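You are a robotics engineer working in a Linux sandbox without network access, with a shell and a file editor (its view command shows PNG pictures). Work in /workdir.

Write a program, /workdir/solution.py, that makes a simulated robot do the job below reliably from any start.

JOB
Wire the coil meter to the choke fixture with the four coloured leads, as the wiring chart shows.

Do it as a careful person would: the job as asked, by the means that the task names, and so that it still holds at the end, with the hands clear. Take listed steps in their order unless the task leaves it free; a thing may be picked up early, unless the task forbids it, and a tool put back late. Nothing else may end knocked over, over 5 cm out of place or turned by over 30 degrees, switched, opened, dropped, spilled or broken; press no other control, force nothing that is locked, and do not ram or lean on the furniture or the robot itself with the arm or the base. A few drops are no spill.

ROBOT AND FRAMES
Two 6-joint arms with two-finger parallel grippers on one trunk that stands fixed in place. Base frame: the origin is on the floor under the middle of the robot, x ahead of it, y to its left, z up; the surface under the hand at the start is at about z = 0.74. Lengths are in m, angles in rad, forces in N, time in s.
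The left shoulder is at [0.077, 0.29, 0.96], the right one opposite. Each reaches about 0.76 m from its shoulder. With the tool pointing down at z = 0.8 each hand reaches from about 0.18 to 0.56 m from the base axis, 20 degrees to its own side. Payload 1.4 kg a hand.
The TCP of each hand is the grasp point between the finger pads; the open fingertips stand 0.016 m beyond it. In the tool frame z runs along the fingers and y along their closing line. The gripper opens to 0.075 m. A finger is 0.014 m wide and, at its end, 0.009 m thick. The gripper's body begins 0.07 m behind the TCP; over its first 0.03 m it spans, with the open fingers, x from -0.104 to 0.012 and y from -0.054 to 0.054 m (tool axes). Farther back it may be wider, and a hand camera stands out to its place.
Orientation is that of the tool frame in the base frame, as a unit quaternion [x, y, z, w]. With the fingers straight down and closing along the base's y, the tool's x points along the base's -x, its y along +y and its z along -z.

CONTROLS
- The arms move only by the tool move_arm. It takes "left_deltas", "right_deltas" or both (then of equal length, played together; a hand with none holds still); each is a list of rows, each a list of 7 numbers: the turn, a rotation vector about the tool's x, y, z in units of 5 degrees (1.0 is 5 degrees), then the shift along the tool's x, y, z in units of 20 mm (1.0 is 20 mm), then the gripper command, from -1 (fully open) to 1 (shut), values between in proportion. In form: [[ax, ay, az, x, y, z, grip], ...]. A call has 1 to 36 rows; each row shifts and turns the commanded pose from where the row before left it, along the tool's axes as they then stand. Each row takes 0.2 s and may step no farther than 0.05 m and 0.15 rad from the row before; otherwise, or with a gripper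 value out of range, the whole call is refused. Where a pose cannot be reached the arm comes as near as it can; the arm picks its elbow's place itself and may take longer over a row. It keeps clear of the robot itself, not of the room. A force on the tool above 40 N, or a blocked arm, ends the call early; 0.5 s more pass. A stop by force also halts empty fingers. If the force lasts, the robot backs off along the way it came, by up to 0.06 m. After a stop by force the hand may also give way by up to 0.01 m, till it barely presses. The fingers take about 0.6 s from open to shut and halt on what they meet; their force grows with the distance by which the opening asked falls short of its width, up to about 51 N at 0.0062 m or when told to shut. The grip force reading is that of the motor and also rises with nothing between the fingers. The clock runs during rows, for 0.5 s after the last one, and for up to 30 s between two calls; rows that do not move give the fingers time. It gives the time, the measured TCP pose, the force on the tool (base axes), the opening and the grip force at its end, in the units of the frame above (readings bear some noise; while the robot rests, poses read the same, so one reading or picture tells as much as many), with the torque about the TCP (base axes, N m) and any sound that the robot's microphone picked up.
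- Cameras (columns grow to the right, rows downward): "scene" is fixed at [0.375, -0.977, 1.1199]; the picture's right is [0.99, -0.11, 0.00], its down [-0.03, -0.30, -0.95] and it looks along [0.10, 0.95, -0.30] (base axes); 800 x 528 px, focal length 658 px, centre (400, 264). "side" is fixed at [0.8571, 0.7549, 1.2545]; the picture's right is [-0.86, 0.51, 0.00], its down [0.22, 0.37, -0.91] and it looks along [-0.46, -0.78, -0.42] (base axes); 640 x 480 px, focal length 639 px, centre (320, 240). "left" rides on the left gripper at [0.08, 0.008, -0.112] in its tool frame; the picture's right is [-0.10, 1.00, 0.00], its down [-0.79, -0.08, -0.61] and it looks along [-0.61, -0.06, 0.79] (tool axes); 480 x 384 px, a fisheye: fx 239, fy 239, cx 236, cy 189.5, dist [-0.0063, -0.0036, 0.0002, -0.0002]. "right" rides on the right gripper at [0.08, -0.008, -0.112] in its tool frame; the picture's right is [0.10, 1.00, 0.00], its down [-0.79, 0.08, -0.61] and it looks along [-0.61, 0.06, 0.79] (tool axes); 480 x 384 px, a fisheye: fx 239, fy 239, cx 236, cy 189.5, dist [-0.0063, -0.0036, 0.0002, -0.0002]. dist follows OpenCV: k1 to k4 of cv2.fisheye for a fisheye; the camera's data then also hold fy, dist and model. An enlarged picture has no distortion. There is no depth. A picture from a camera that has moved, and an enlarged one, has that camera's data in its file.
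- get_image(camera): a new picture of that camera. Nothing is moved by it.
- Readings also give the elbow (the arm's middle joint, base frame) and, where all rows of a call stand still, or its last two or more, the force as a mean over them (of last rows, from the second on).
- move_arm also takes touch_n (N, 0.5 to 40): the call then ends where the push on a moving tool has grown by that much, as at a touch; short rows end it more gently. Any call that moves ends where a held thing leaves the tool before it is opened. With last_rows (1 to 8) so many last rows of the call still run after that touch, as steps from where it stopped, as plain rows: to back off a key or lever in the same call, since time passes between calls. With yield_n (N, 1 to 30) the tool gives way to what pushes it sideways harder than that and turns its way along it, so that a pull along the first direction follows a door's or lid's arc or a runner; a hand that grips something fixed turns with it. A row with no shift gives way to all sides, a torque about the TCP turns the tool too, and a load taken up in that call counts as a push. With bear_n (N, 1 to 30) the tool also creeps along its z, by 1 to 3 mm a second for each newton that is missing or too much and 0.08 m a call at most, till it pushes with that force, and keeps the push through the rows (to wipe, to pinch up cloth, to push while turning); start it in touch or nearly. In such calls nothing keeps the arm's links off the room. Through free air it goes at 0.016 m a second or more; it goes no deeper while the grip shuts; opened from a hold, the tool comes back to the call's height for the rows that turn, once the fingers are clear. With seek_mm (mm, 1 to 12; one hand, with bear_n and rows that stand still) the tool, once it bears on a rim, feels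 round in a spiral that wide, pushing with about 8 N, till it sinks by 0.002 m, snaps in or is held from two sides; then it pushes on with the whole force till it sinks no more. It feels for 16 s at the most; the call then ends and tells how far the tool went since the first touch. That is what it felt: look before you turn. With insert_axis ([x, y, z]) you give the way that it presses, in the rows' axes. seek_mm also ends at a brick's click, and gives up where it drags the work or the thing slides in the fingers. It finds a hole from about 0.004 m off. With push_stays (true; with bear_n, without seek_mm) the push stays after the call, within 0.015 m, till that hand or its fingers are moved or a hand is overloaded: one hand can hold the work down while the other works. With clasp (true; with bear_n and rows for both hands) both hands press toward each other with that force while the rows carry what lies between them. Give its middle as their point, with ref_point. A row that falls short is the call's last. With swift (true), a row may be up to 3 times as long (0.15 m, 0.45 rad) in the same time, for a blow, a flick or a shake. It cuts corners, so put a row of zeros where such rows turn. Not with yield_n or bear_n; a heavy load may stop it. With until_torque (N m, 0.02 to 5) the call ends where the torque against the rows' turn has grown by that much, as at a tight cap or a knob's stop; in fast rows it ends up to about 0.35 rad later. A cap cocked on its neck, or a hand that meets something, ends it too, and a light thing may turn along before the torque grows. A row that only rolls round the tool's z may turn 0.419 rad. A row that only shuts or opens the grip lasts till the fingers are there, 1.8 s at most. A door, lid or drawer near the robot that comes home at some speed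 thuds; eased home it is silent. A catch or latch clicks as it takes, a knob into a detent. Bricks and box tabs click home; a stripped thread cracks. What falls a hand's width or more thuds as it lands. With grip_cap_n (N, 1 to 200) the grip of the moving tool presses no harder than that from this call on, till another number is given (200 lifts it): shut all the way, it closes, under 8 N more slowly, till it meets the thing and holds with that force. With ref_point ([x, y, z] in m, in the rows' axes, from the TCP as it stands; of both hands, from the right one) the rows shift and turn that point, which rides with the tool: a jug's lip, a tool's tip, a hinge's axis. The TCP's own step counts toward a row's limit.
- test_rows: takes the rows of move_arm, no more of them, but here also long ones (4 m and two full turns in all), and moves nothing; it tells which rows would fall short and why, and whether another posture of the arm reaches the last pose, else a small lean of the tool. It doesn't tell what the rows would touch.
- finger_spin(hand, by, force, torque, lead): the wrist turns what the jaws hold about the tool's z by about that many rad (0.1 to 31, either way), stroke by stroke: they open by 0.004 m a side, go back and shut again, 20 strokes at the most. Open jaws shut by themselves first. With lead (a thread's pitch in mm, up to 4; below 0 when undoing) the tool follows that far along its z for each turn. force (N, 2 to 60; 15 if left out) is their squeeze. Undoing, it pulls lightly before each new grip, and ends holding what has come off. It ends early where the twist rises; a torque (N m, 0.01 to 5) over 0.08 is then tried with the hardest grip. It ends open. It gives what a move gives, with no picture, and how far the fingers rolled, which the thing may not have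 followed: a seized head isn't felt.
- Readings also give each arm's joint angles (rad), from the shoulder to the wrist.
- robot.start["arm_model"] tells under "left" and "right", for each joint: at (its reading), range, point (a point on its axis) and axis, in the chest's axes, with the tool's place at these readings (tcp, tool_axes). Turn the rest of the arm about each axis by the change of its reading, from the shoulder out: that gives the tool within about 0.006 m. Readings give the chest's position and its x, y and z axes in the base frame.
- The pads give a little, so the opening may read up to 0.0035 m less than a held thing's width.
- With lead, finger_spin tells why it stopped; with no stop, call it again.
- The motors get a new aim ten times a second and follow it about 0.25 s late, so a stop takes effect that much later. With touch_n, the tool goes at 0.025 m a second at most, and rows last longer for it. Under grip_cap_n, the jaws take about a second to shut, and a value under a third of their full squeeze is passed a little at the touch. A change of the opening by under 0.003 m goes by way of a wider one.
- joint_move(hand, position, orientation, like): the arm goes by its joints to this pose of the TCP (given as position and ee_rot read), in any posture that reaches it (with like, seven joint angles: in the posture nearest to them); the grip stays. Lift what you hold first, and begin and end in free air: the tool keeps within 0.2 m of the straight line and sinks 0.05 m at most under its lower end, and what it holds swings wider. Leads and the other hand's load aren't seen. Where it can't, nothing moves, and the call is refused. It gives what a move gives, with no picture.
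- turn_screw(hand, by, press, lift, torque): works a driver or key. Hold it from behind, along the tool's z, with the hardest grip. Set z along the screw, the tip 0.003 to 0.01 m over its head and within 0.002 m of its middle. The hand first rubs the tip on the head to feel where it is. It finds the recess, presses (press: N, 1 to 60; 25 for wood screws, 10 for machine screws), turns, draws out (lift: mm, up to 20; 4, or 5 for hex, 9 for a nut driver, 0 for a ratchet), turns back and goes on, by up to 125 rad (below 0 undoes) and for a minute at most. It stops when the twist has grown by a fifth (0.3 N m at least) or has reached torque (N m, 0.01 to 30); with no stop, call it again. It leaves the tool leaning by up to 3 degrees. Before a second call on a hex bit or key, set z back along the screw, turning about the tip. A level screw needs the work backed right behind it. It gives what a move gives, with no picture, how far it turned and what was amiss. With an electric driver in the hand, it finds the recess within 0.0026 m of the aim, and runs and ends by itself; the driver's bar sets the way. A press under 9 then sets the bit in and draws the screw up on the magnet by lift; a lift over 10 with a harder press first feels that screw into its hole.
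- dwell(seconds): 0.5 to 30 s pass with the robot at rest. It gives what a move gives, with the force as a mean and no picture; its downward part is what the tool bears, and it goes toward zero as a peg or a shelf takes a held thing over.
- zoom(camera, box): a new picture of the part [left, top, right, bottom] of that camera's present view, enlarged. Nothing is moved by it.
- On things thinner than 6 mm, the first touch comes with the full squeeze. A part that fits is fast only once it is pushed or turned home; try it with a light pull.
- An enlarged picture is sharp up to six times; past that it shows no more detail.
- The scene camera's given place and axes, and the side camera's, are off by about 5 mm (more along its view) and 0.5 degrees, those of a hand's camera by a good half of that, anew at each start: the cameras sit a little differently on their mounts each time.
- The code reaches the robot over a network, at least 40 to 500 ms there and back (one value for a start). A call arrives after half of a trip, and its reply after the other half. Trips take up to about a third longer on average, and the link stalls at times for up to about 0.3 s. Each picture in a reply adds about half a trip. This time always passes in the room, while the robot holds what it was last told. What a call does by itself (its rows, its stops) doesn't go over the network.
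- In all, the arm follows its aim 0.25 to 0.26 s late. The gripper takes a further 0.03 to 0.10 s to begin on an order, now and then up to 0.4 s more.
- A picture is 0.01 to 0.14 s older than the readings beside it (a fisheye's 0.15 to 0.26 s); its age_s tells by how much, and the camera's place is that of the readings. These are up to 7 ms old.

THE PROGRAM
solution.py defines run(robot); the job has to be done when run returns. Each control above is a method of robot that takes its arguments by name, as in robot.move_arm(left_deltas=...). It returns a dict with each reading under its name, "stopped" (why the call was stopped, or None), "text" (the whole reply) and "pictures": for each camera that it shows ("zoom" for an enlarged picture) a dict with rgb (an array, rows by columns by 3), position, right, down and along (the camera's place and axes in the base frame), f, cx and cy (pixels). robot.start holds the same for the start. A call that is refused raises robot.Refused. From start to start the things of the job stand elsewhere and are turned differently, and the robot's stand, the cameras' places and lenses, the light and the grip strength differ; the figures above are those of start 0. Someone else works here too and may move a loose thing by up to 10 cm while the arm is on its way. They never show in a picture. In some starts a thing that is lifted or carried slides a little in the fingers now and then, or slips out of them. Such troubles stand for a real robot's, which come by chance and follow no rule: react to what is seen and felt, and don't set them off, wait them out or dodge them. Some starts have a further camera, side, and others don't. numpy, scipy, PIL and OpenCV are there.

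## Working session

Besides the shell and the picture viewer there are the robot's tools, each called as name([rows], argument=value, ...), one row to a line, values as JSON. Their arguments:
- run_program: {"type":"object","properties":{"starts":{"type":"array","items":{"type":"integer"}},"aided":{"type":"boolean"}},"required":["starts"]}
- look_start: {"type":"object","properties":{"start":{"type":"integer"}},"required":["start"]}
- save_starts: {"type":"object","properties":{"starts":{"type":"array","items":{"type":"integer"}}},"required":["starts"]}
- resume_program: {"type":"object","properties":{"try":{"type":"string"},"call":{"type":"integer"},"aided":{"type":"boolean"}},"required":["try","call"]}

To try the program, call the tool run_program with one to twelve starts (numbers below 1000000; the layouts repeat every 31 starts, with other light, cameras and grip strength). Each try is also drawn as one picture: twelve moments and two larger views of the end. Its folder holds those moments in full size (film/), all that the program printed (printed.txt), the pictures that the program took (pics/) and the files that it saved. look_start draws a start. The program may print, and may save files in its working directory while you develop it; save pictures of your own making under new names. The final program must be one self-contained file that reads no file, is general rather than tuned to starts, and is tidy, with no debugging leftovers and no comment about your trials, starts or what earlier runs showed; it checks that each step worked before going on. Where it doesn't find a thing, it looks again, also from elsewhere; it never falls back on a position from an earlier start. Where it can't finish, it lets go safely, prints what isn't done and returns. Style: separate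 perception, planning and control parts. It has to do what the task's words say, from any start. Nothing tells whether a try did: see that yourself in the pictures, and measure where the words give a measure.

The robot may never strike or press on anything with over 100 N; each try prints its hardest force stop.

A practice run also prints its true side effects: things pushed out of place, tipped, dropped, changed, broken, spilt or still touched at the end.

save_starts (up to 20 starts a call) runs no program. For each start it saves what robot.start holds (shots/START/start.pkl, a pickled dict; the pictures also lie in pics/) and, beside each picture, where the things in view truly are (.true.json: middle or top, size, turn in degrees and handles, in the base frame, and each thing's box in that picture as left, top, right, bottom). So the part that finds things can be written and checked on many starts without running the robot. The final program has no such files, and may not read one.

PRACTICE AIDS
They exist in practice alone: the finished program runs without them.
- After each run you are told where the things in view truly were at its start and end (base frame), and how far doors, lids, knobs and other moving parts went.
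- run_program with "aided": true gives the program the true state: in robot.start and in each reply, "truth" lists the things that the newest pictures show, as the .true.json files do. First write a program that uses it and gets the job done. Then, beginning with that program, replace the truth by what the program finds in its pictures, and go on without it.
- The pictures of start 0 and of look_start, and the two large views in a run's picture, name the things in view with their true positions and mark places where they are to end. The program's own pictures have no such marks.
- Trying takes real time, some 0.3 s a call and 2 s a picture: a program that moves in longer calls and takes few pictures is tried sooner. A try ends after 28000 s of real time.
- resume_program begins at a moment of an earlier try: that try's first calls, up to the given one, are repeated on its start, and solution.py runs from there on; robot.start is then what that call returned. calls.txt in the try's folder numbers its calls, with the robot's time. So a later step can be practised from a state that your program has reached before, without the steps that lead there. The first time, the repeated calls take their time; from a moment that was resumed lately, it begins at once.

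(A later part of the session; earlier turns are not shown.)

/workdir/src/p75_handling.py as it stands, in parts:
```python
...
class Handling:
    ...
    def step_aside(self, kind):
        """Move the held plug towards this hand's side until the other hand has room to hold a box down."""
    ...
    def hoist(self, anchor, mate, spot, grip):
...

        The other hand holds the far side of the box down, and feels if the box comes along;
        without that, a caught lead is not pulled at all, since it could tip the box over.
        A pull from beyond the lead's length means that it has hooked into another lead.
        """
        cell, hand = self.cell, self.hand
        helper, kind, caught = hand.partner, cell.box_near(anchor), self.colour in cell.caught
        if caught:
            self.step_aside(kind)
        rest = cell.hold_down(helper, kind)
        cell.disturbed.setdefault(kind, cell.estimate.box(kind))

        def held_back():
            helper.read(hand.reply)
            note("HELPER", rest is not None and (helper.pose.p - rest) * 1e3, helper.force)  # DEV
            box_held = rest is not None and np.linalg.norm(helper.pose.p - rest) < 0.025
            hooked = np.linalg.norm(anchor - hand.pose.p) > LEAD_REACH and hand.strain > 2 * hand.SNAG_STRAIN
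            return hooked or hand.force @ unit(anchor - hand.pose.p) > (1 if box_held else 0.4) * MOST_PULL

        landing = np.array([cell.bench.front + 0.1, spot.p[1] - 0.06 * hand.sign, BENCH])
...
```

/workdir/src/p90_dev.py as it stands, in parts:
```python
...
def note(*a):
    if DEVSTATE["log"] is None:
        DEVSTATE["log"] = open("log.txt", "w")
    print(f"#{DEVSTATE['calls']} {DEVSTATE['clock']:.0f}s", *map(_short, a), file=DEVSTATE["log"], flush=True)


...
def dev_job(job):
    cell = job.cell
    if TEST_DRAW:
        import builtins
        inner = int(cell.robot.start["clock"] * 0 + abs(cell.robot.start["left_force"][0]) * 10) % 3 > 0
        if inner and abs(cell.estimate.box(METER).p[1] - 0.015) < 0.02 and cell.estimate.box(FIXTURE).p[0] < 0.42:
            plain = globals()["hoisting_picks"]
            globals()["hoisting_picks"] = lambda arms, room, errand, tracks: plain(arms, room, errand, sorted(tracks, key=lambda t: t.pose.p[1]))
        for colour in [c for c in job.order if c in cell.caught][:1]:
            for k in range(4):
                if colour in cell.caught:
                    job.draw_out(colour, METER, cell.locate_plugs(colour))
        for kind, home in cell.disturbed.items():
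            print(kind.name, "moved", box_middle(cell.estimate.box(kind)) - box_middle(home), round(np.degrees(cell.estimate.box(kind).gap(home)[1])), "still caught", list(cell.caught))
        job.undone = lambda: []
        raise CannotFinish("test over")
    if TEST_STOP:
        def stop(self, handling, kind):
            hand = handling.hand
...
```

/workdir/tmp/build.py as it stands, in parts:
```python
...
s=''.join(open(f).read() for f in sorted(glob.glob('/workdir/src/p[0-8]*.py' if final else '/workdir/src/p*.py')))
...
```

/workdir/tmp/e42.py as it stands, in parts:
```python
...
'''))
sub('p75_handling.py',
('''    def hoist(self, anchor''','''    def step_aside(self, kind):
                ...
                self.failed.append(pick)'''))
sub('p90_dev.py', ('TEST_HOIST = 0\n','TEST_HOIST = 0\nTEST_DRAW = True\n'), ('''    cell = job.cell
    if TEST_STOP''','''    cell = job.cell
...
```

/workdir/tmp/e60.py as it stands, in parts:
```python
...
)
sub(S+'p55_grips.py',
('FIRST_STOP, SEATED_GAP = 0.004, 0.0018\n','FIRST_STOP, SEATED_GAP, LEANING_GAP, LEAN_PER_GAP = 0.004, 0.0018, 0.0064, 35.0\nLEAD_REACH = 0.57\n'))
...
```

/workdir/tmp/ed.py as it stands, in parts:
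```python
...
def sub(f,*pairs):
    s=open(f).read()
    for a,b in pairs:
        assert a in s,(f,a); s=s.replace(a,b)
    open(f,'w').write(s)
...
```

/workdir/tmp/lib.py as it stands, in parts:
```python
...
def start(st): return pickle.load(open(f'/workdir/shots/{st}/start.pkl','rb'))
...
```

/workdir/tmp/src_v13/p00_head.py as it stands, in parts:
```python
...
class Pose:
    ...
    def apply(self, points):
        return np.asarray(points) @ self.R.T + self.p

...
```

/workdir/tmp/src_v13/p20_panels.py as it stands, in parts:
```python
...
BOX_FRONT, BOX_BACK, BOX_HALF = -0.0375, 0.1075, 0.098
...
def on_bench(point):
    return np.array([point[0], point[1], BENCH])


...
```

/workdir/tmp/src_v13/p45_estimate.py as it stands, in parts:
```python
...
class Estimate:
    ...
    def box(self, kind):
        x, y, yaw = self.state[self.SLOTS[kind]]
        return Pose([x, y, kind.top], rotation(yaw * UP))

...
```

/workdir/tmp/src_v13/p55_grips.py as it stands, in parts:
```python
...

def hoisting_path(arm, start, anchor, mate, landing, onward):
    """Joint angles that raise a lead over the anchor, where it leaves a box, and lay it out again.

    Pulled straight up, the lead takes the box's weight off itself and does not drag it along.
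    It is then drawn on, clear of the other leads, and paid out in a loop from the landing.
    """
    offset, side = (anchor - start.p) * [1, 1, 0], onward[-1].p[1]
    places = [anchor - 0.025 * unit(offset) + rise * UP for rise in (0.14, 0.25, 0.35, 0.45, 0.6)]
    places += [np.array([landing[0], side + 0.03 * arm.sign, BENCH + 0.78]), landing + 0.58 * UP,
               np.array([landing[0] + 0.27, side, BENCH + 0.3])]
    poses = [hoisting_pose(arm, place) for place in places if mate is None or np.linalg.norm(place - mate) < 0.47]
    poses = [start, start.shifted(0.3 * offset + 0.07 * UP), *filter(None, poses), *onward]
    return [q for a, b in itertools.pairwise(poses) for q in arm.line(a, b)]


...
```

View /workdir/tmp/a.png

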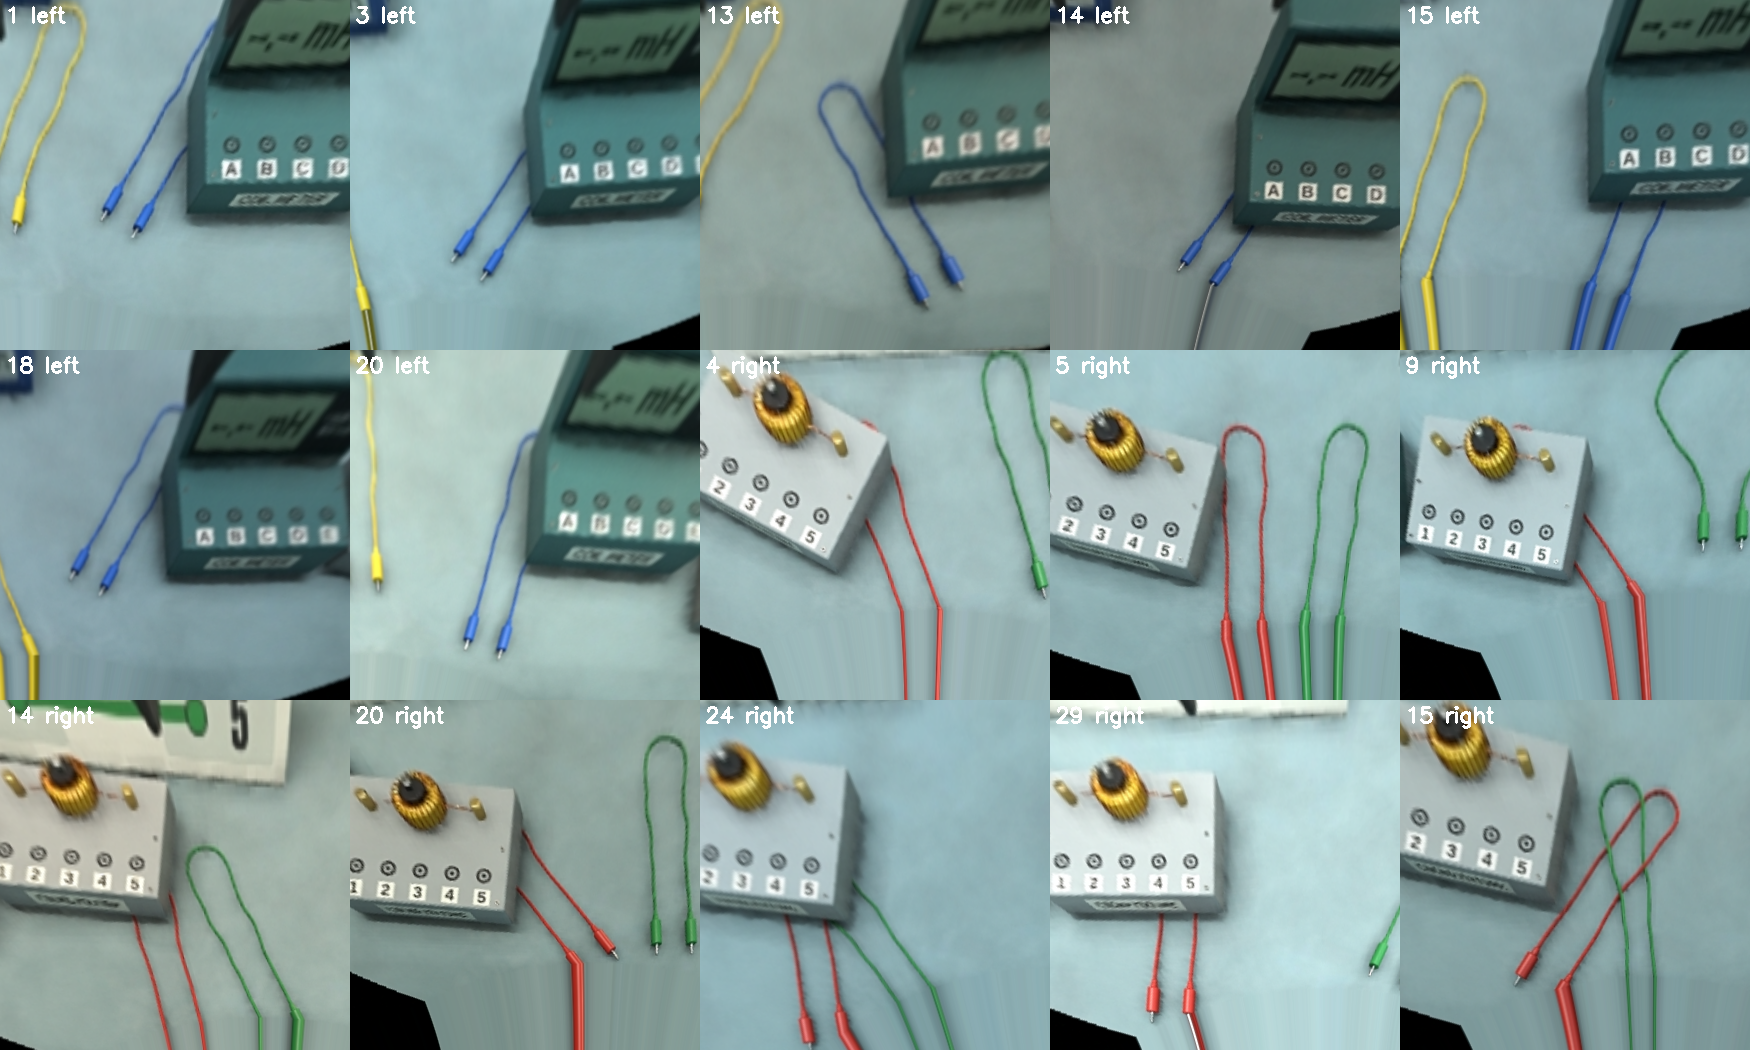

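```bash
cd /workdir; cat > tmp/tilt.py <<'EOF'
import glob,re,numpy as np
for f in sorted(glob.glob('runs/03[3468]_start*/log.txt')+glob.glob('runs/04[1-9]_start*/log.txt')):
    seq=[];F=None
    def flush():
        global seq
        if seq and max(s[0] for s in seq)>10:
            k=next(i for i,s in enumerate(seq) if s[0]>10)
            print(f[5:17],int(re.search(r'start(\d+)',f).group(1))%31,' '.join(f"{d:.0f}mm/{x:.0f}N" for d,x in seq[max(k-1,0):k+5]), 'n',len(seq))
        seq=[]
    for l in open(f):
        w=l.split()
        if len(w)<3: continue
        v=re.findall(r'\[([^\]]*)\]',l)
        if w[2] in('HOLD','UNHELD','DRAW','UNPLUG'): flush()
        if w[2]=='TUG': F=-float(v[1].split()[2])
        if w[2]=='HELPER' and len(v)==2: seq.append((np.linalg.norm(np.array(v[0].split(),float)),F))
    flush()
EOF
python tmp/tilt.py
cat > tmp/e43.py <<'EOF'
import sys; sys.path.insert(0,'/workdir/tmp')
from ed import sub
sub('p55_grips.py',('''def hoisting_path(''','''def pulling_point(arm, box, anchor):
    """Where to raise a caught lead: near a box's corner well outside it, so that the lead slips off and cannot jam."""
    corner, outside = (on_bench(box.apply([BOX_FRONT, arm.sign * (BOX_HALF + out), 0])) for out in (0, 0.09))
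    return outside if np.linalg.norm(anchor - corner) < 0.045 else anchor


def hoisting_path('''))
sub('p75_handling.py',('''            self.step_aside(kind)
''','''            self.step_aside(kind)
            anchor = pulling_point(hand, cell.estimate.box(kind), anchor)
            note("PULLAT", anchor)  # DEV
'''))
sub('p90_dev.py',('''        inner = int(cell.robot.start["clock"] * 0 + abs(cell.robot.start["left_force"][0]) * 10) % 3 > 0
''','''        inner = False
'''),('for k in range(4):\n                if colour in cell.caught','for k in range(2):\n                if colour in cell.caught'),
('[c for c in job.order if c in cell.caught][:1]','sorted(cell.caught, key=lambda c: ["blue", "red", "green", "yellow"].index(c))[:1]'))
EOF
python tmp/e43.py; python tmp/build.py
```

```text
033_start63/ 1 7mm/10N 14mm/13N 21mm/11N 5mm/2N 5mm/2N 5mm/-2N n 25
033_start66/ 4 5mm/10N 12mm/12N 16mm/11N 19mm/-0N 19mm/-1N 19mm/4N n 25
033_start82/ 20 1mm/10N 18mm/15N 32mm/4N n 11
033_start82/ 20 0mm/12N 11mm/14N 15mm/1N 13mm/2N 13mm/2N 13mm/1N n 25
034_start107 14 2mm/10N 14mm/9N 23mm/13N 27mm/9N n 8
034_start108 15 0mm/9N 17mm/9N 18mm/11N 18mm/10N 18mm/8N 20mm/-1N n 27
034_start113 20 0mm/12N 19mm/15N 53mm/1N 53mm/-0N 53mm/2N 54mm/-1N n 26
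036_start128 4 10mm/11N 15mm/11N 19mm/1N 31mm/1N 31mm/-2N 31mm/-0N n 34
036_start138 14 3mm/10N 42mm/-2N 42mm/3N 42mm/-2N 42mm/-0N 43mm/-2N n 33
036_start144 20 0mm/11N 10mm/12N 10mm/0N 10mm/2N 10mm/2N 10mm/1N n 33
038_start159 4 6mm/10N 12mm/11N 5mm/-2N 4mm/3N 4mm/-1N 4mm/1N n 34
041_start137 13 1mm/14N 11mm/17N n 7
041_start137 13 2mm/12N 10mm/14N 13mm/16N 22mm/11N 34mm/13N n 9
041_start168 13 1mm/15N 12mm/13N 20mm/15N 22mm/14N 36mm/16N n 10
041_start44/ 13 10mm/14N 18mm/12N 22mm/12N 37mm/19N n 10
2880 lines
```

run_program(starts=[168,44,75,137,107,138,82,113], aided=true)

```text
start 168: the program ran to its end; ended at 149 s after 86 calls; force stops 0; side effects: none; picture: runs/042_start168/film.png
truly, at the start (base frame, m): red lead middle [0.57, -0.467, 0.743]; red plug middle [0.432, -0.397, 0.746], turned -109.0 degrees; red plug middle [0.42, -0.44, 0.746], turned -106.0 degrees; yellow lead middle [0.571, 0.3, 0.743]; yellow plug middle [0.444, 0.391, 0.746], turned -109.0 degrees; yellow plug middle [0.43, 0.35, 0.746], turned -109.0 degrees; blue lead middle [0.45, 0.123, 0.743]; blue plug middle [0.301, 0.081, 0.746], turned -66.0 degrees; blue plug middle [0.319, 0.041, 0.746], turned -66.0 degrees; green lead middle [0.565, -0.531, 0.743]; green plug middle [0.417, -0.494, 0.746], turned -97.0 degrees; green plug middle [0.411, -0.537, 0.746], turned -96.0 degrees; choke fixture middle [0.43, -0.216, 0.771], turned -90.0 degrees; coil meter middle [0.488, 0.015, 0.794], turned -90.0 degrees
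truly, at the end (base frame, m): red lead middle [0.57, -0.467, 0.743]; red plug middle [0.432, -0.397, 0.746], turned -109.0 degrees; red plug middle [0.42, -0.44, 0.746], turned -106.0 degrees; yellow lead middle [0.571, 0.3, 0.743]; yellow plug middle [0.444, 0.391, 0.746], turned -109.0 degrees; yellow plug middle [0.427, 0.346, 0.747], turned -108.0 degrees; blue lead middle [0.508, 0.354, 0.754]; blue plug middle [0.413, 0.26, 0.747], turned 100.0 degrees; blue plug middle [0.338, 0.367, 0.747], turned -67.0 degrees; green lead middle [0.565, -0.531, 0.743]; green plug middle [0.417, -0.494, 0.746], turned -97.0 degrees; green plug middle [0.411, -0.537, 0.746], turned -96.0 degrees; choke fixture middle [0.43, -0.216, 0.771], turned -90.0 degrees
meter moved [0.016 0.009 0.   ] 9 still caught []
Stopped early: test over
cpu 16

start 44: the program ran to its end; ended at 150 s after 86 calls; force stops 0; side effects: none; picture: runs/042_start44/film.png
truly, at the start (base frame, m): red lead middle [0.57, -0.467, 0.743]; red plug middle [0.432, -0.397, 0.746], turned -109.0 degrees; red plug middle [0.42, -0.44, 0.746], turned -106.0 degrees; yellow lead middle [0.571, 0.3, 0.743]; yellow plug middle [0.444, 0.391, 0.746], turned -109.0 degrees; yellow plug middle [0.43, 0.35, 0.746], turned -109.0 degrees; blue lead middle [0.45, 0.123, 0.743]; blue plug middle [0.301, 0.081, 0.746], turned -66.0 degrees; blue plug middle [0.319, 0.041, 0.746], turned -66.0 degrees; green lead middle [0.565, -0.531, 0.743]; green plug middle [0.417, -0.494, 0.746], turned -97.0 degrees; green plug middle [0.411, -0.537, 0.746], turned -96.0 degrees; choke fixture middle [0.43, -0.216, 0.771], turned -90.0 degrees; coil meter middle [0.488, 0.015, 0.794], turned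 -90.0 degrees
truly, at the end (base frame, m): red lead middle [0.57, -0.467, 0.743]; red plug middle [0.432, -0.397, 0.746], turned -109.0 degrees; red plug middle [0.42, -0.44, 0.746], turned -106.0 degrees; yellow lead middle [0.571, 0.3, 0.743]; yellow plug middle [0.443, 0.391, 0.747], turned -110.0 degrees; yellow plug middle [0.43, 0.35, 0.747], turned -109.0 degrees; blue lead middle [0.492, 0.362, 0.752]; blue plug middle [0.378, 0.253, 0.747], turned 110.0 degrees; blue plug middle [0.332, 0.365, 0.747], turned -84.0 degrees; green lead middle [0.565, -0.531, 0.743]; green plug middle [0.417, -0.494, 0.746], turned -97.0 degrees; green plug middle [0.411, -0.537, 0.746], turned -96.0 degrees; choke fixture middle [0.43, -0.216, 0.771], turned -90.0 degrees
meter moved [0.009 0.006 0.   ] 1 still caught []
Stopped early: test over
cpu 17

start 75: the program ran to its end; ended at 161 s after 88 calls; force stops 0; side effects: none; picture: runs/042_start75/film.png
truly, at the start (base frame, m): red lead middle [0.57, -0.467, 0.743]; red plug middle [0.432, -0.397, 0.746], turned -109.0 degrees; red plug middle [0.42, -0.44, 0.746], turned -106.0 degrees; yellow lead middle [0.571, 0.3, 0.743]; yellow plug middle [0.444, 0.391, 0.746], turned -109.0 degrees; yellow plug middle [0.43, 0.35, 0.746], turned -109.0 degrees; blue lead middle [0.45, 0.123, 0.743]; blue plug middle [0.301, 0.081, 0.746], turned -66.0 degrees; blue plug middle [0.319, 0.041, 0.746], turned -66.0 degrees; green lead middle [0.565, -0.531, 0.743]; green plug middle [0.417, -0.494, 0.746], turned -97.0 degrees; green plug middle [0.411, -0.537, 0.746], turned -96.0 degrees; choke fixture middle [0.43, -0.216, 0.771], turned -90.0 degrees; coil meter middle [0.488, 0.015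, 0.794], turned -90.0 degrees
truly, at the end (base frame, m): red lead middle [0.57, -0.467, 0.743]; red plug middle [0.432, -0.397, 0.746], turned -109.0 degrees; red plug middle [0.42, -0.44, 0.746], turned -106.0 degrees; yellow lead middle [0.571, 0.299, 0.743]; yellow plug middle [0.444, 0.391, 0.747], turned -110.0 degrees; yellow plug middle [0.424, 0.338, 0.747], turned -100.0 degrees; blue lead middle [0.438, 0.401, 0.747]; blue plug middle [0.324, 0.315, 0.747], turned -35.0 degrees; blue plug middle [0.326, 0.357, 0.747], turned -69.0 degrees; green lead middle [0.565, -0.531, 0.743]; green plug middle [0.417, -0.494, 0.746], turned -97.0 degrees; green plug middle [0.411, -0.537, 0.746], turned -96.0 degrees; choke fixture middle [0.43, -0.216, 0.771], turned -90.0 degrees
meter moved [0.019 0.005 0.   ] 11 still caught []
Stopped early: test over
cpu 18

start 137: the program ran to its end; ended at 183 s after 97 calls; force stops 0; side effects: none; picture: runs/042_start137/film.png
truly, at the start (base frame, m): red lead middle [0.57, -0.467, 0.743]; red plug middle [0.432, -0.397, 0.746], turned -109.0 degrees; red plug middle [0.42, -0.44, 0.746], turned -106.0 degrees; yellow lead middle [0.571, 0.3, 0.743]; yellow plug middle [0.444, 0.391, 0.746], turned -109.0 degrees; yellow plug middle [0.43, 0.35, 0.746], turned -109.0 degrees; blue lead middle [0.45, 0.123, 0.743]; blue plug middle [0.301, 0.081, 0.746], turned -66.0 degrees; blue plug middle [0.319, 0.041, 0.746], turned -66.0 degrees; green lead middle [0.565, -0.531, 0.743]; green plug middle [0.417, -0.494, 0.746], turned -97.0 degrees; green plug middle [0.411, -0.537, 0.746], turned -96.0 degrees; choke fixture middle [0.43, -0.216, 0.771], turned -90.0 degrees; coil meter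 middle [0.488, 0.015, 0.794], turned -90.0 degrees
truly, at the end (base frame, m): red lead middle [0.57, -0.467, 0.743]; red plug middle [0.432, -0.397, 0.746], turned -109.0 degrees; red plug middle [0.42, -0.44, 0.746], turned -106.0 degrees; yellow lead middle [0.571, 0.3, 0.743]; yellow plug middle [0.444, 0.391, 0.746], turned -109.0 degrees; yellow plug middle [0.43, 0.35, 0.746], turned -109.0 degrees; blue lead middle [0.405, 0.118, 0.767]; blue plug middle [0.273, 0.082, 0.747], turned -35.0 degrees; blue plug middle [0.355, 0.061, 0.747], turned 96.0 degrees; green lead middle [0.565, -0.531, 0.743]; green plug middle [0.417, -0.494, 0.746], turned -97.0 degrees; green plug middle [0.411, -0.537, 0.746], turned -96.0 degrees; choke fixture middle [0.43, -0.216, 0.771], turned -90.0 degrees
meter moved [ 0.005 -0.001  0.   ] 7 still caught ['blue']
Stopped early: test over
cpu 20

start 107: the program ran to its end; ended at 190 s after 87 calls; force stops 0; side effects: none; picture: runs/042_start107/film.png
truly, at the start (base frame, m): red lead middle [0.434, -0.193, 0.743]; red plug middle [0.283, -0.219, 0.746], turned -72.0 degrees; red plug middle [0.296, -0.261, 0.746], turned -72.0 degrees; yellow lead middle [0.571, 0.536, 0.743]; yellow plug middle [0.419, 0.509, 0.746], turned -72.0 degrees; yellow plug middle [0.433, 0.467, 0.746], turned -72.0 degrees; blue lead middle [0.49, 0.163, 0.743]; blue plug middle [0.373, 0.265, 0.746], turned -123.0 degrees; blue plug middle [0.349, 0.227, 0.746], turned -123.0 degrees; green lead middle [0.458, -0.287, 0.743]; green plug middle [0.313, -0.338, 0.746], turned -62.0 degrees; green plug middle [0.333, -0.377, 0.746], turned -62.0 degrees; coil meter middle [0.488, 0.115, 0.795], turned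 -90.0 degrees; choke fixture middle [0.535, -0.106, 0.772], turned -91.0 degrees
truly, at the end (base frame, m): red lead middle [0.434, -0.193, 0.743]; red plug middle [0.283, -0.219, 0.746], turned -72.0 degrees; red plug middle [0.296, -0.261, 0.746], turned -72.0 degrees; yellow lead middle [0.566, 0.536, 0.743]; yellow plug middle [0.422, 0.508, 0.747], turned -69.0 degrees; yellow plug middle [0.425, 0.458, 0.747], turned -63.0 degrees; blue lead middle [0.467, 0.434, 0.755]; blue plug middle [0.441, 0.222, 0.747], turned -180.0 degrees; blue plug middle [0.36, 0.448, 0.747], turned 9.0 degrees; green lead middle [0.458, -0.287, 0.743]; green plug middle [0.313, -0.338, 0.746], turned -62.0 degrees; green plug middle [0.333, -0.377, 0.746], turned -62.0 degrees
meter moved [0.023 0.009 0.   ] 13 still caught ['red']
Stopped early: test over
cpu 17

start 138: the program ran to its end; ended at 149 s after 86 calls; force stops 0; side effects: none; picture: runs/042_start138/film.png
truly, at the start (base frame, m): red lead middle [0.434, -0.193, 0.743]; red plug middle [0.283, -0.219, 0.746], turned -72.0 degrees; red plug middle [0.296, -0.261, 0.746], turned -72.0 degrees; yellow lead middle [0.571, 0.536, 0.743]; yellow plug middle [0.419, 0.509, 0.746], turned -72.0 degrees; yellow plug middle [0.433, 0.467, 0.746], turned -72.0 degrees; blue lead middle [0.49, 0.163, 0.743]; blue plug middle [0.373, 0.265, 0.746], turned -123.0 degrees; blue plug middle [0.349, 0.227, 0.746], turned -123.0 degrees; green lead middle [0.458, -0.287, 0.743]; green plug middle [0.313, -0.338, 0.746], turned -62.0 degrees; green plug middle [0.333, -0.377, 0.746], turned -62.0 degrees; coil meter middle [0.488, 0.115, 0.795], turned -90.0 degrees; choke fixture middle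 [0.535, -0.106, 0.772], turned -91.0 degrees
truly, at the end (base frame, m): red lead middle [0.434, -0.193, 0.743]; red plug middle [0.283, -0.219, 0.746], turned -72.0 degrees; red plug middle [0.296, -0.261, 0.746], turned -72.0 degrees; yellow lead middle [0.571, 0.536, 0.743]; yellow plug middle [0.419, 0.509, 0.747], turned -72.0 degrees; yellow plug middle [0.433, 0.467, 0.747], turned -72.0 degrees; blue lead middle [0.475, 0.403, 0.751]; blue plug middle [0.369, 0.426, 0.747], turned -76.0 degrees; blue plug middle [0.337, 0.445, 0.748], turned -28.0 degrees; green lead middle [0.458, -0.287, 0.743]; green plug middle [0.313, -0.338, 0.746], turned -62.0 degrees; green plug middle [0.333, -0.377, 0.746], turned -62.0 degrees
meter moved [0.019 0.009 0.   ] 11 still caught ['red']
Stopped early: test over
cpu 17

start 82: the program ran to its end; ended at 172 s after 86 calls; force stops 1, the hardest at 40 N; side effects: none; picture: runs/042_start82/film.png
truly, at the start (base frame, m): red lead middle [0.419, -0.263, 0.743]; red plug middle [0.286, -0.339, 0.746], turned -52.0 degrees; red plug middle [0.313, -0.374, 0.746], turned -52.0 degrees; yellow lead middle [0.543, 0.387, 0.743]; yellow plug middle [0.389, 0.393, 0.746], turned -84.0 degrees; yellow plug middle [0.393, 0.349, 0.746], turned -84.0 degrees; blue lead middle [0.47, 0.172, 0.743]; blue plug middle [0.326, 0.228, 0.746], turned -103.0 degrees; blue plug middle [0.316, 0.185, 0.746], turned -103.0 degrees; green lead middle [0.478, -0.453, 0.743]; green plug middle [0.324, -0.437, 0.746], turned -88.0 degrees; green plug middle [0.326, -0.481, 0.746], turned -88.0 degrees; choke fixture middle [0.415, -0.164, 0.772], turned -94.0 degrees; coil meter middle [0.487, 0.065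, 0.794], turned -90.0 degrees
truly, at the end (base frame, m): red lead middle [0.419, -0.263, 0.743]; red plug middle [0.286, -0.339, 0.746], turned -52.0 degrees; red plug middle [0.313, -0.374, 0.746], turned -52.0 degrees; yellow lead middle [0.535, 0.387, 0.743]; yellow plug middle [0.378, 0.376, 0.746], turned -79.0 degrees; yellow plug middle [0.39, 0.349, 0.747], turned -85.0 degrees; blue lead middle [0.464, 0.375, 0.75]; blue plug middle [0.366, 0.387, 0.746], turned -69.0 degrees; blue plug middle [0.322, 0.423, 0.747], turned -88.0 degrees; green lead middle [0.478, -0.453, 0.743]; green plug middle [0.324, -0.437, 0.746], turned -88.0 degrees; green plug middle [0.326, -0.481, 0.746], turned -88.0 degrees; choke fixture middle [0.415, -0.164, 0.772], turned -94.0 degrees
meter moved [0.003 0.002 0.   ] 0 still caught ['red']
Stopped early: test over
cpu 16

start 113: the program ran to its end; ended at 148 s after 87 calls; force stops 0; side effects: none; picture: runs/042_start113/film.png
truly, at the start (base frame, m): red lead middle [0.419, -0.263, 0.743]; red plug middle [0.286, -0.339, 0.746], turned -52.0 degrees; red plug middle [0.313, -0.374, 0.746], turned -52.0 degrees; yellow lead middle [0.543, 0.387, 0.743]; yellow plug middle [0.389, 0.393, 0.746], turned -84.0 degrees; yellow plug middle [0.393, 0.349, 0.746], turned -84.0 degrees; blue lead middle [0.47, 0.172, 0.743]; blue plug middle [0.326, 0.228, 0.746], turned -103.0 degrees; blue plug middle [0.316, 0.185, 0.746], turned -103.0 degrees; green lead middle [0.478, -0.453, 0.743]; green plug middle [0.324, -0.437, 0.746], turned -88.0 degrees; green plug middle [0.326, -0.481, 0.746], turned -88.0 degrees; choke fixture middle [0.415, -0.164, 0.772], turned -94.0 degrees; coil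 meter middle [0.487, 0.065, 0.794], turned -90.0 degrees
truly, at the end (base frame, m): red lead middle [0.419, -0.263, 0.743]; red plug middle [0.286, -0.339, 0.746], turned -52.0 degrees; red plug middle [0.313, -0.374, 0.746], turned -52.0 degrees; yellow lead middle [0.537, 0.391, 0.743]; yellow plug middle [0.38, 0.383, 0.747], turned -80.0 degrees; yellow plug middle [0.393, 0.349, 0.747], turned -84.0 degrees; blue lead middle [0.516, 0.354, 0.749]; blue plug middle [0.471, 0.323, 0.747], turned 23.0 degrees; blue plug middle [0.328, 0.42, 0.752], turned -70.0 degrees; green lead middle [0.478, -0.453, 0.743]; green plug middle [0.324, -0.437, 0.746], turned -88.0 degrees; green plug middle [0.326, -0.481, 0.746], turned -88.0 degrees
meter moved [-0.015  0.011  0.   ] 10 still caught ['red']
Stopped early: test over
cpu 17
```

```bash
cd /workdir; for s in 168 44 75 137 107 138 82 113; do echo "== $s"; grep -E " (PICK|PULLAT|UNHELD|SNAG) |heard|stopped" runs/042_start$s/log.txt | cut -c1-210; python - <<EOF
import re,numpy as np
o=[]
for l in open('runs/042_start$s/log.txt'):
    w=l.split(); v=re.findall(r'\[([^\]]*)\]',l)
    if len(w)>2 and w[2]=='TUG': F=np.array(v[1].split(),float); z=v[0].split()[2]
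    if len(w)>2 and w[2]=='HELPER' and len(v)==2: o.append(f"{z}:{np.linalg.norm(F):.0f}N/{np.linalg.norm(np.array(v[0].split(),float)):.0f}")
print(' '.join(o[:14]))
EOF
done
```

```text
== 168
#28 49s PICK blue left [0.324 0.046 0.745] -155.0 24   ([0.338 0.385 0.746] 180.0) (([0.301 0.081 0.746] -66.0 90) ([0.319 0.041 0.746] -66.0 90))
#36 59s PULLAT [0.416 0.212 0.740]
0.808:5N/0 0.836:10N/1 0.853:22N/5 0.919:2N/8 0.970:6N/8 1.038:0N/8 1.102:2N/8 1.156:1N/8 1.221:2N/8 1.280:1N/8 1.3:2N/8 1.4:1N/8 1.4:0N/8 1.4:2N/8
== 44
#28 48s PICK blue left [0.326 0.046 0.745] -155.3 24   ([0.335 0.378 0.746] 180.0) (([0.301 0.081 0.746] -66.0 90) ([0.319 0.041 0.746] -66.0 90))
#36 59s PULLAT [0.418 0.210 0.740]
0.809:4N/0 0.833:12N/0 0.867:3N/1 0.915:6N/2 0.971:6N/2 1.038:3N/2 1.100:2N/2 1.159:4N/2 1.222:1N/2 1.283:2N/2 1.3:1N/2 1.4:2N/2 1.4:2N/2 1.4:2N/2
== 75
#28 51s PICK blue left [0.326 0.046 0.745] -155.4 24   ([0.337 0.376 0.746] 180.0) (([0.301 0.081 0.746] -66.0 90) ([0.319 0.041 0.746] -66.0 90))
#36 62s PULLAT [0.419 0.209 0.740]
0.809:4N/0 0.838:10N/0 0.860:10N/4 0.900:10N/8 0.953:9N/8 1.012:13N/9 1.073:10N/9 1.118:11N/9 1.153:16N/3 1.274:1N/5 1.3:4N/5 1.4:1N/5 1.4:1N/5 1.4:0N/5
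== 137
#31 53s PICK blue left [0.329 0.046 0.745] -155.0 24   ([0.340 0.374 0.746] 180.0) (([0.301 0.081 0.746] -66.0 90) ([0.319 0.041 0.746] -66.0 90))
#39 64s PULLAT [0.420 0.210 0.740]
#51 89s SNAG 34.5 [0.403 0.184 1.066]
#65 115s PICK blue left [0.347 0.068 0.745] -143.0 24   ([0.340 0.374 0.746] 180.0) (([0.276 0.079 0.747] -43.0 90) ([0.339 0.061 0.747] 126.0 90))
#73 127s PULLAT [0.424 0.088 0.740]
#85 153s SNAG 57.1 [0.394 0.093 1.104]
0.809:4N/0 0.834:11N/0 0.858:9N/6 0.904:8N/10 0.963:8N/11 1.011:13N/12 1.066:17N/3 0.817:1N/0 0.871:1N/0 0.922:3N/0 0.978:3N/0 1.016:11N/0 1.061:15N/5 1.104:21N/16
== 107
#29 62s PICK blue left [0.359 0.226 0.746] 147.5 24   ([0.349 0.477 0.746] 180.0) (([0.373 0.265 0.746] -123.0 90) ([0.349 0.227 0.746] -123.0 90))
#36 75s PULLAT [0.423 0.304 0.740]
0.803:11N/0 0.846:11N/3 0.888:12N/6 0.942:14N/6 1.004:11N/7 1.062:10N/9 1.116:9N/11 1.165:12N/12 1.212:11N/13 1.258:12N/12 1.4:4N/13 1.4:1N/13 1.4:4N/13 1.5:2N/13
== 138
#28 48s PICK blue left [0.357 0.228 0.747] 147.8 24   ([0.349 0.451 0.746] 180.0) (([0.373 0.265 0.746] -123.0 90) ([0.349 0.227 0.746] -123.0 90))
#35 56s PULLAT [0.422 0.305 0.740]
0.797:11N/0 0.849:6N/2 0.888:12N/3 0.944:12N/3 0.997:9N/4 1.060:11N/4 1.108:11N/7 1.153:15N/8 1.202:14N/9 1.275:7N/9 1.4:1N/9 1.4:1N/9 1.4:0N/9 1.5:0N/9
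== 82
#28 56s PICK blue left [0.323 0.188 0.746] 167.4 24   ([0.336 0.430 0.746] 180.0) (([0.326 0.228 0.746] -103.0 90) ([0.316 0.185 0.746] -103.0 90))
#35 67s PULLAT [0.421 0.255 0.740]
#80 155s play left 2 [0.324 0.431 0.756] strain 4.9 F (-0.400 -0.400 1.100) w 0.026 (stops so far: 1, the hardest at 40 N stopped in row 2 (left hand): the force on the tool passed its limit at 40 N (the readin
0.800:3N/0 0.838:7N/0 0.868:8N/1 0.917:13N/1 1.003:5N/1 1.042:7N/1 1.103:5N/1 1.182:1N/1 1.234:2N/1 1.298:2N/1 1.3:1N/1 1.4:1N/1 1.4:1N/1 1.5:3N/1
== 113
#28 48s PICK blue left [0.323 0.188 0.744] 167.2 24   ([0.340 0.428 0.746] 180.0) (([0.326 0.228 0.746] -103.0 90) ([0.316 0.185 0.746] -103.0 90))
#35 56s PULLAT [0.422 0.257 0.740]
0.800:4N/0 0.838:8N/0 0.868:9N/0 0.915:11N/3 0.993:5N/3 1.034:10N/2 1.095:10N/2 1.147:11N/2 1.191:9N/2 1.242:16N/2 1.3:1N/2 1.4:1N/2 1.4:2N/2 1.5:3N/2
```

```bash
cd /workdir; sed -n '/ DRAW /,$p' runs/042_start137/log.txt | grep -vE " (sight|observe|HELPER) " | cut -c1-170 | sed -n 12,75p; grep -B6 -A6 stopped runs/042_start82/log.txt | cut -c1-200
```

```text
#39 64s PULLAT [0.420 0.210 0.740]
#40 69s play right 18 [0.439 -0.065 0.885] strain 2.2 F (1.100 -0.700 1.100) w 0.075 
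#42 72s play right 6 [0.437 -0.066 0.819] strain 1.501 F (-0.700 0.800 -0.300) w 0.000 
#43 73s play right 4 [0.438 -0.064 0.805] strain 2.7 F (-0.600 -1.000 2.8) w 0.000 
#44 76s play right 10 [0.437 -0.064 0.804] strain 40.8 F (-0.900 -1.000 8.2) w 0.000 
#44 76s HOLD right [0.438 -0.065 0.804] [0.437 -0.064 0.804] [-0.9 -1.0 8.2] 0.052
#45 78s play left 5 [0.347 0.096 0.809] strain 8.0 F (1.900 -1.900 -2.9) w 0.011 
#45 78s TUG 8.0 [0.347 0.096 0.809] [1.9 -1.9 -2.9] 11.3
#46 80s play left 6 [0.365 0.123 0.834] strain 17.3 F (3.0 -3.4 -9.9) w 0.011 
#46 80s TUG 17.3 [0.365 0.123 0.834] [3.0 -3.4 -9.9] 11.3
#47 82s play left 7 [0.387 0.170 0.858] strain 20.1 F (1.400 -4.0 -7.8) w 0.011 
#47 82s TUG 20.1 [0.387 0.170 0.858] [1.4 -4.0 -7.8] 11.3
#48 84s play left 6 [0.395 0.185 0.904] strain 23.0 F (0.500 -1.000 -7.9) w 0.011 
#48 84s TUG 23.0 [0.395 0.185 0.904] [0.5 -1.0 -7.9] 11.3
#49 86s play left 6 [0.399 0.190 0.963] strain 20.8 F (1.500 -0.100 -7.8) w 0.011 
#49 86s TUG 20.8 [0.399 0.190 0.963] [1.5 -0.1 -7.8] 11.3
#50 87s play left 6 [0.401 0.187 1.011] strain 25.6 F (0.400 -0.900 -13.0) w 0.011 
#50 87s TUG 25.6 [0.401 0.187 1.011] [0.4 -0.9 -13.0] 11.3
#51 89s play left 6 [0.403 0.184 1.066] strain 34.5 F (2.3 -3.3 -16.5) w 0.011 
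#51 89s TUG 34.5 [0.403 0.184 1.066] [2.3 -3.3 -16.5] 11.3
#51 89s SNAG 34.5 [0.403 0.184 1.066]
#52 91s play left 6 [0.402 0.187 1.019] strain 11.6 F (1.100 -2.7 -4.7) w 0.012 
#53 93s play left 7 [0.408 0.191 0.950] strain 5.2 F (0.100 -1.600 0.900) w 0.012 
#54 95s play left 7 [0.401 0.179 0.874] strain 6.2 F (-1.400 0.000 0.500) w 0.012 
#55 98s play left 9 [0.352 0.114 0.836] strain 3.5 F (0.400 -0.800 0.200) w 0.012 
#56 100s play left 6 [0.327 0.073 0.771] strain 9.8 F (0.500 0.800 2.6) w 0.012 
#57 102s play right 7 [0.433 -0.062 0.839] strain 4.8 F (0.000 0.300 -1.000) w 0.000 
#58 103s play left 2 [0.330 0.074 0.772] strain 3.0 F (0.000 1.100 -0.200) w 0.026 
#59 105s play left 4 [0.332 0.074 0.803] strain 3.0 F (-0.400 0.500 -0.300) w 0.026 
#59 105s go_to_see left [0.462 0.023 0.788] [0.395 0.044 0.927]
#60 109s play right 19 [0.224 -0.501 0.991] strain 3.4 F (-0.100 -0.600 -0.300) w 0.075 
#61 112s play left 10 [0.396 0.045 0.925] strain 2.6 F (-1.300 0.200 0.100) w 0.026 
#62 112s go_to_see left [0.327 0.073 0.740] [0.324 0.074 0.839]
#63 115s play left 6 [0.326 0.072 0.842] strain 3.9 F (0.800 -0.600 0.700) w 0.026 
#64 115s noticed yellow (([0.434 0.355 0.743] 160.4))
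#64 115s noticed blue (([0.346 0.068 0.745] -142.6) ([0.283 0.084 0.746] -131.9))
#65 115s DRAW blue [0.424 0.088 0.740]
#65 115s PICK blue left [0.347 0.068 0.745] -143.0 24   ([0.340 0.374 0.746] 180.0) (([0.276 0.079 0.747] -43.0 90) ([0.339 0.061 0.747] 126.0 90))
#66 120s play left 12 [0.343 0.065 0.797] strain 2.1 F (0.500 0.700 0.100) w 0.030 
#67 120s take False 1.608 0.054 42.3 0.102 [0.347 0.067 0.744] 0.210 (([0.276 0.079 0.747] -43.0 90) ([0.339 0.061 0.747] 126.0 90))
#68 122s play left 4 [0.341 0.062 0.772] strain 1.751 F (1.000 0.000 1.000) w 0.030 
#69 122s take False 1.449 0.498 17.1 0.167 [0.347 0.067 0.744] 0.484 (([0.276 0.079 0.747] -43.0 90) ([0.339 0.061 0.747] 126.0 90))
#70 124s play left 5 [0.342 0.064 0.755] strain 2.2 F (-0.400 -0.700 4.5) w 0.030 
#71 124s take True 0.826 0.827 0.366 0.150 [0.347 0.069 0.743] 0.713 (([0.276 0.079 0.747] -43.0 90) ([0.339 0.061 0.747] 126.0 90))
#72 125s play left 2 [0.342 0.063 0.755] strain 1.606 F (0.600 0.500 1.300) w 0.011 
#72 125s ASIDE left [0.342 0.088 0.767]
#73 127s play left 3 [0.341 0.091 0.763] strain 4.7 F (0.100 0.000 0.100) w 0.011 
#73 127s PULLAT [0.424 0.088 0.740]
#74 131s play right 18 [0.442 -0.047 0.887] strain 3.3 F (1.000 1.200 0.700) w 0.075 
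#76 134s play right 6 [0.441 -0.048 0.818] strain 0.992 F (0.500 -0.100 1.100) w 0.000 
#77 135s play right 4 [0.440 -0.048 0.804] strain 2.1 F (-0.200 1.200 3.2) w 0.000 
#78 138s play right 10 [0.440 -0.049 0.803] strain 41.1 F (1.000 -0.400 8.3) w 0.000 
#78 138s HOLD right [0.441 -0.048 0.804] [0.440 -0.049 0.803] [1.0 -0.4 8.3] 0.053
#79 140s play left 5 [0.358 0.090 0.817] strain 2.2 F (0.700 0.300 -0.600) w 0.011 
#79 140s TUG 2.2 [0.358 0.090 0.817] [0.700 0.300 -0.600] 11.4
#80 143s play left 12 [0.392 0.088 0.871] strain 0.912 F (0.800 -0.600 -0.400) w 0.011 
#80 143s TUG 0.912 [0.392 0.088 0.871] [0.800 -0.600 -0.400] 11.4
#81 145s play left 7 [0.397 0.091 0.922] strain 3.6 F (-1.900 0.900 -1.400) w 0.011 
#81 145s TUG 3.6 [0.397 0.091 0.922] [-1.9 0.9 -1.4] 11.4
#82 147s play left 6 [0.395 0.091 0.978] strain 6.5 F (1.100 0.200 -2.3) w 0.011 
#82 147s TUG 6.5 [0.395 0.091 0.978] [1.1 0.2 -2.3] 11.4
#83 149s play left 6 [0.392 0.104 1.016] strain 31.7 F (1.100 2.5 -10.9) w 0.011 
#83 149s TUG 31.7 [0.392 0.104 1.016] [1.1 2.5 -10.9] 11.3
#84 151s play left 6 [0.396 0.097 1.061] strain 39.6 F (2.8 1.100 -15.0) w 0.011 
#75 147s play left 12 [0.339 0.429 0.877] strain 1.329 F (-1.000 -0.900 -0.300) w 0.011 
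#76 147s sight blue 0.432 32 [-2.1 -4.5 2.3 27.0 -0.0 0.0] [1.5 -0.1 -0.6 -0.1 0.0 0.0]
#76 147s EDGE blue [0.000 0.000 0.000] [0.336 0.370 0.740] 0 (([0.356 0.401 0.747] -80.0 90) ([0.334 0.422 0.867] -82.0 170))
#77 149s play left 6 [0.335 0.430 0.823] strain 1.725 F (0.000 0.500 -0.800) w 0.011 
#78 152s play left 6 [0.329 0.433 0.772] strain 7.7 F (-3.5 0.800 13.6) w 0.011 
#79 153s play left 5 [0.324 0.432 0.759] strain 7.2 F (-7.4 -1.000 18.1) w 0.011 
#80 155s play left 2 [0.324 0.431 0.756] strain 4.9 F (-0.400 -0.400 1.100) w 0.026 (stops so far: 1, the hardest at 40 N stopped in row 2 (left hand): the force on the tool passed its limit at 40 N (
#81 156s play left 1 [0.324 0.431 0.756] strain 0.143 F (-0.300 1.000 1.100) w 0.026 (stops so far: 1, the hardest at 40 N)
#82 157s play left 4 [0.324 0.431 0.785] strain 1.056 F (-0.500 -0.200 -0.900) w 0.026 (stops so far: 1, the hardest at 40 N)
#82 157s go_to_see left [0.460 0.068 0.788] [0.393 0.086 0.927]
#83 162s play right 20 [0.228 -0.500 0.989] strain 2.0 F (0.000 -0.500 -0.100) w 0.075 (stops so far: 1, the hardest at 40 N)
#84 166s play left 16 [0.392 0.086 0.927] strain 1.906 F (1.200 -0.500 0.600) w 0.026 (stops so far: 1, the hardest at 40 N)
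#85 166s observe left meter False 352 [0.1 -0.0 -0.1 -2.3 -2.1 0.4] 1.240 [-1.1 1.0 -0.8 -0.1 0.6 2.5] [0.464 0.070 0.003]
```

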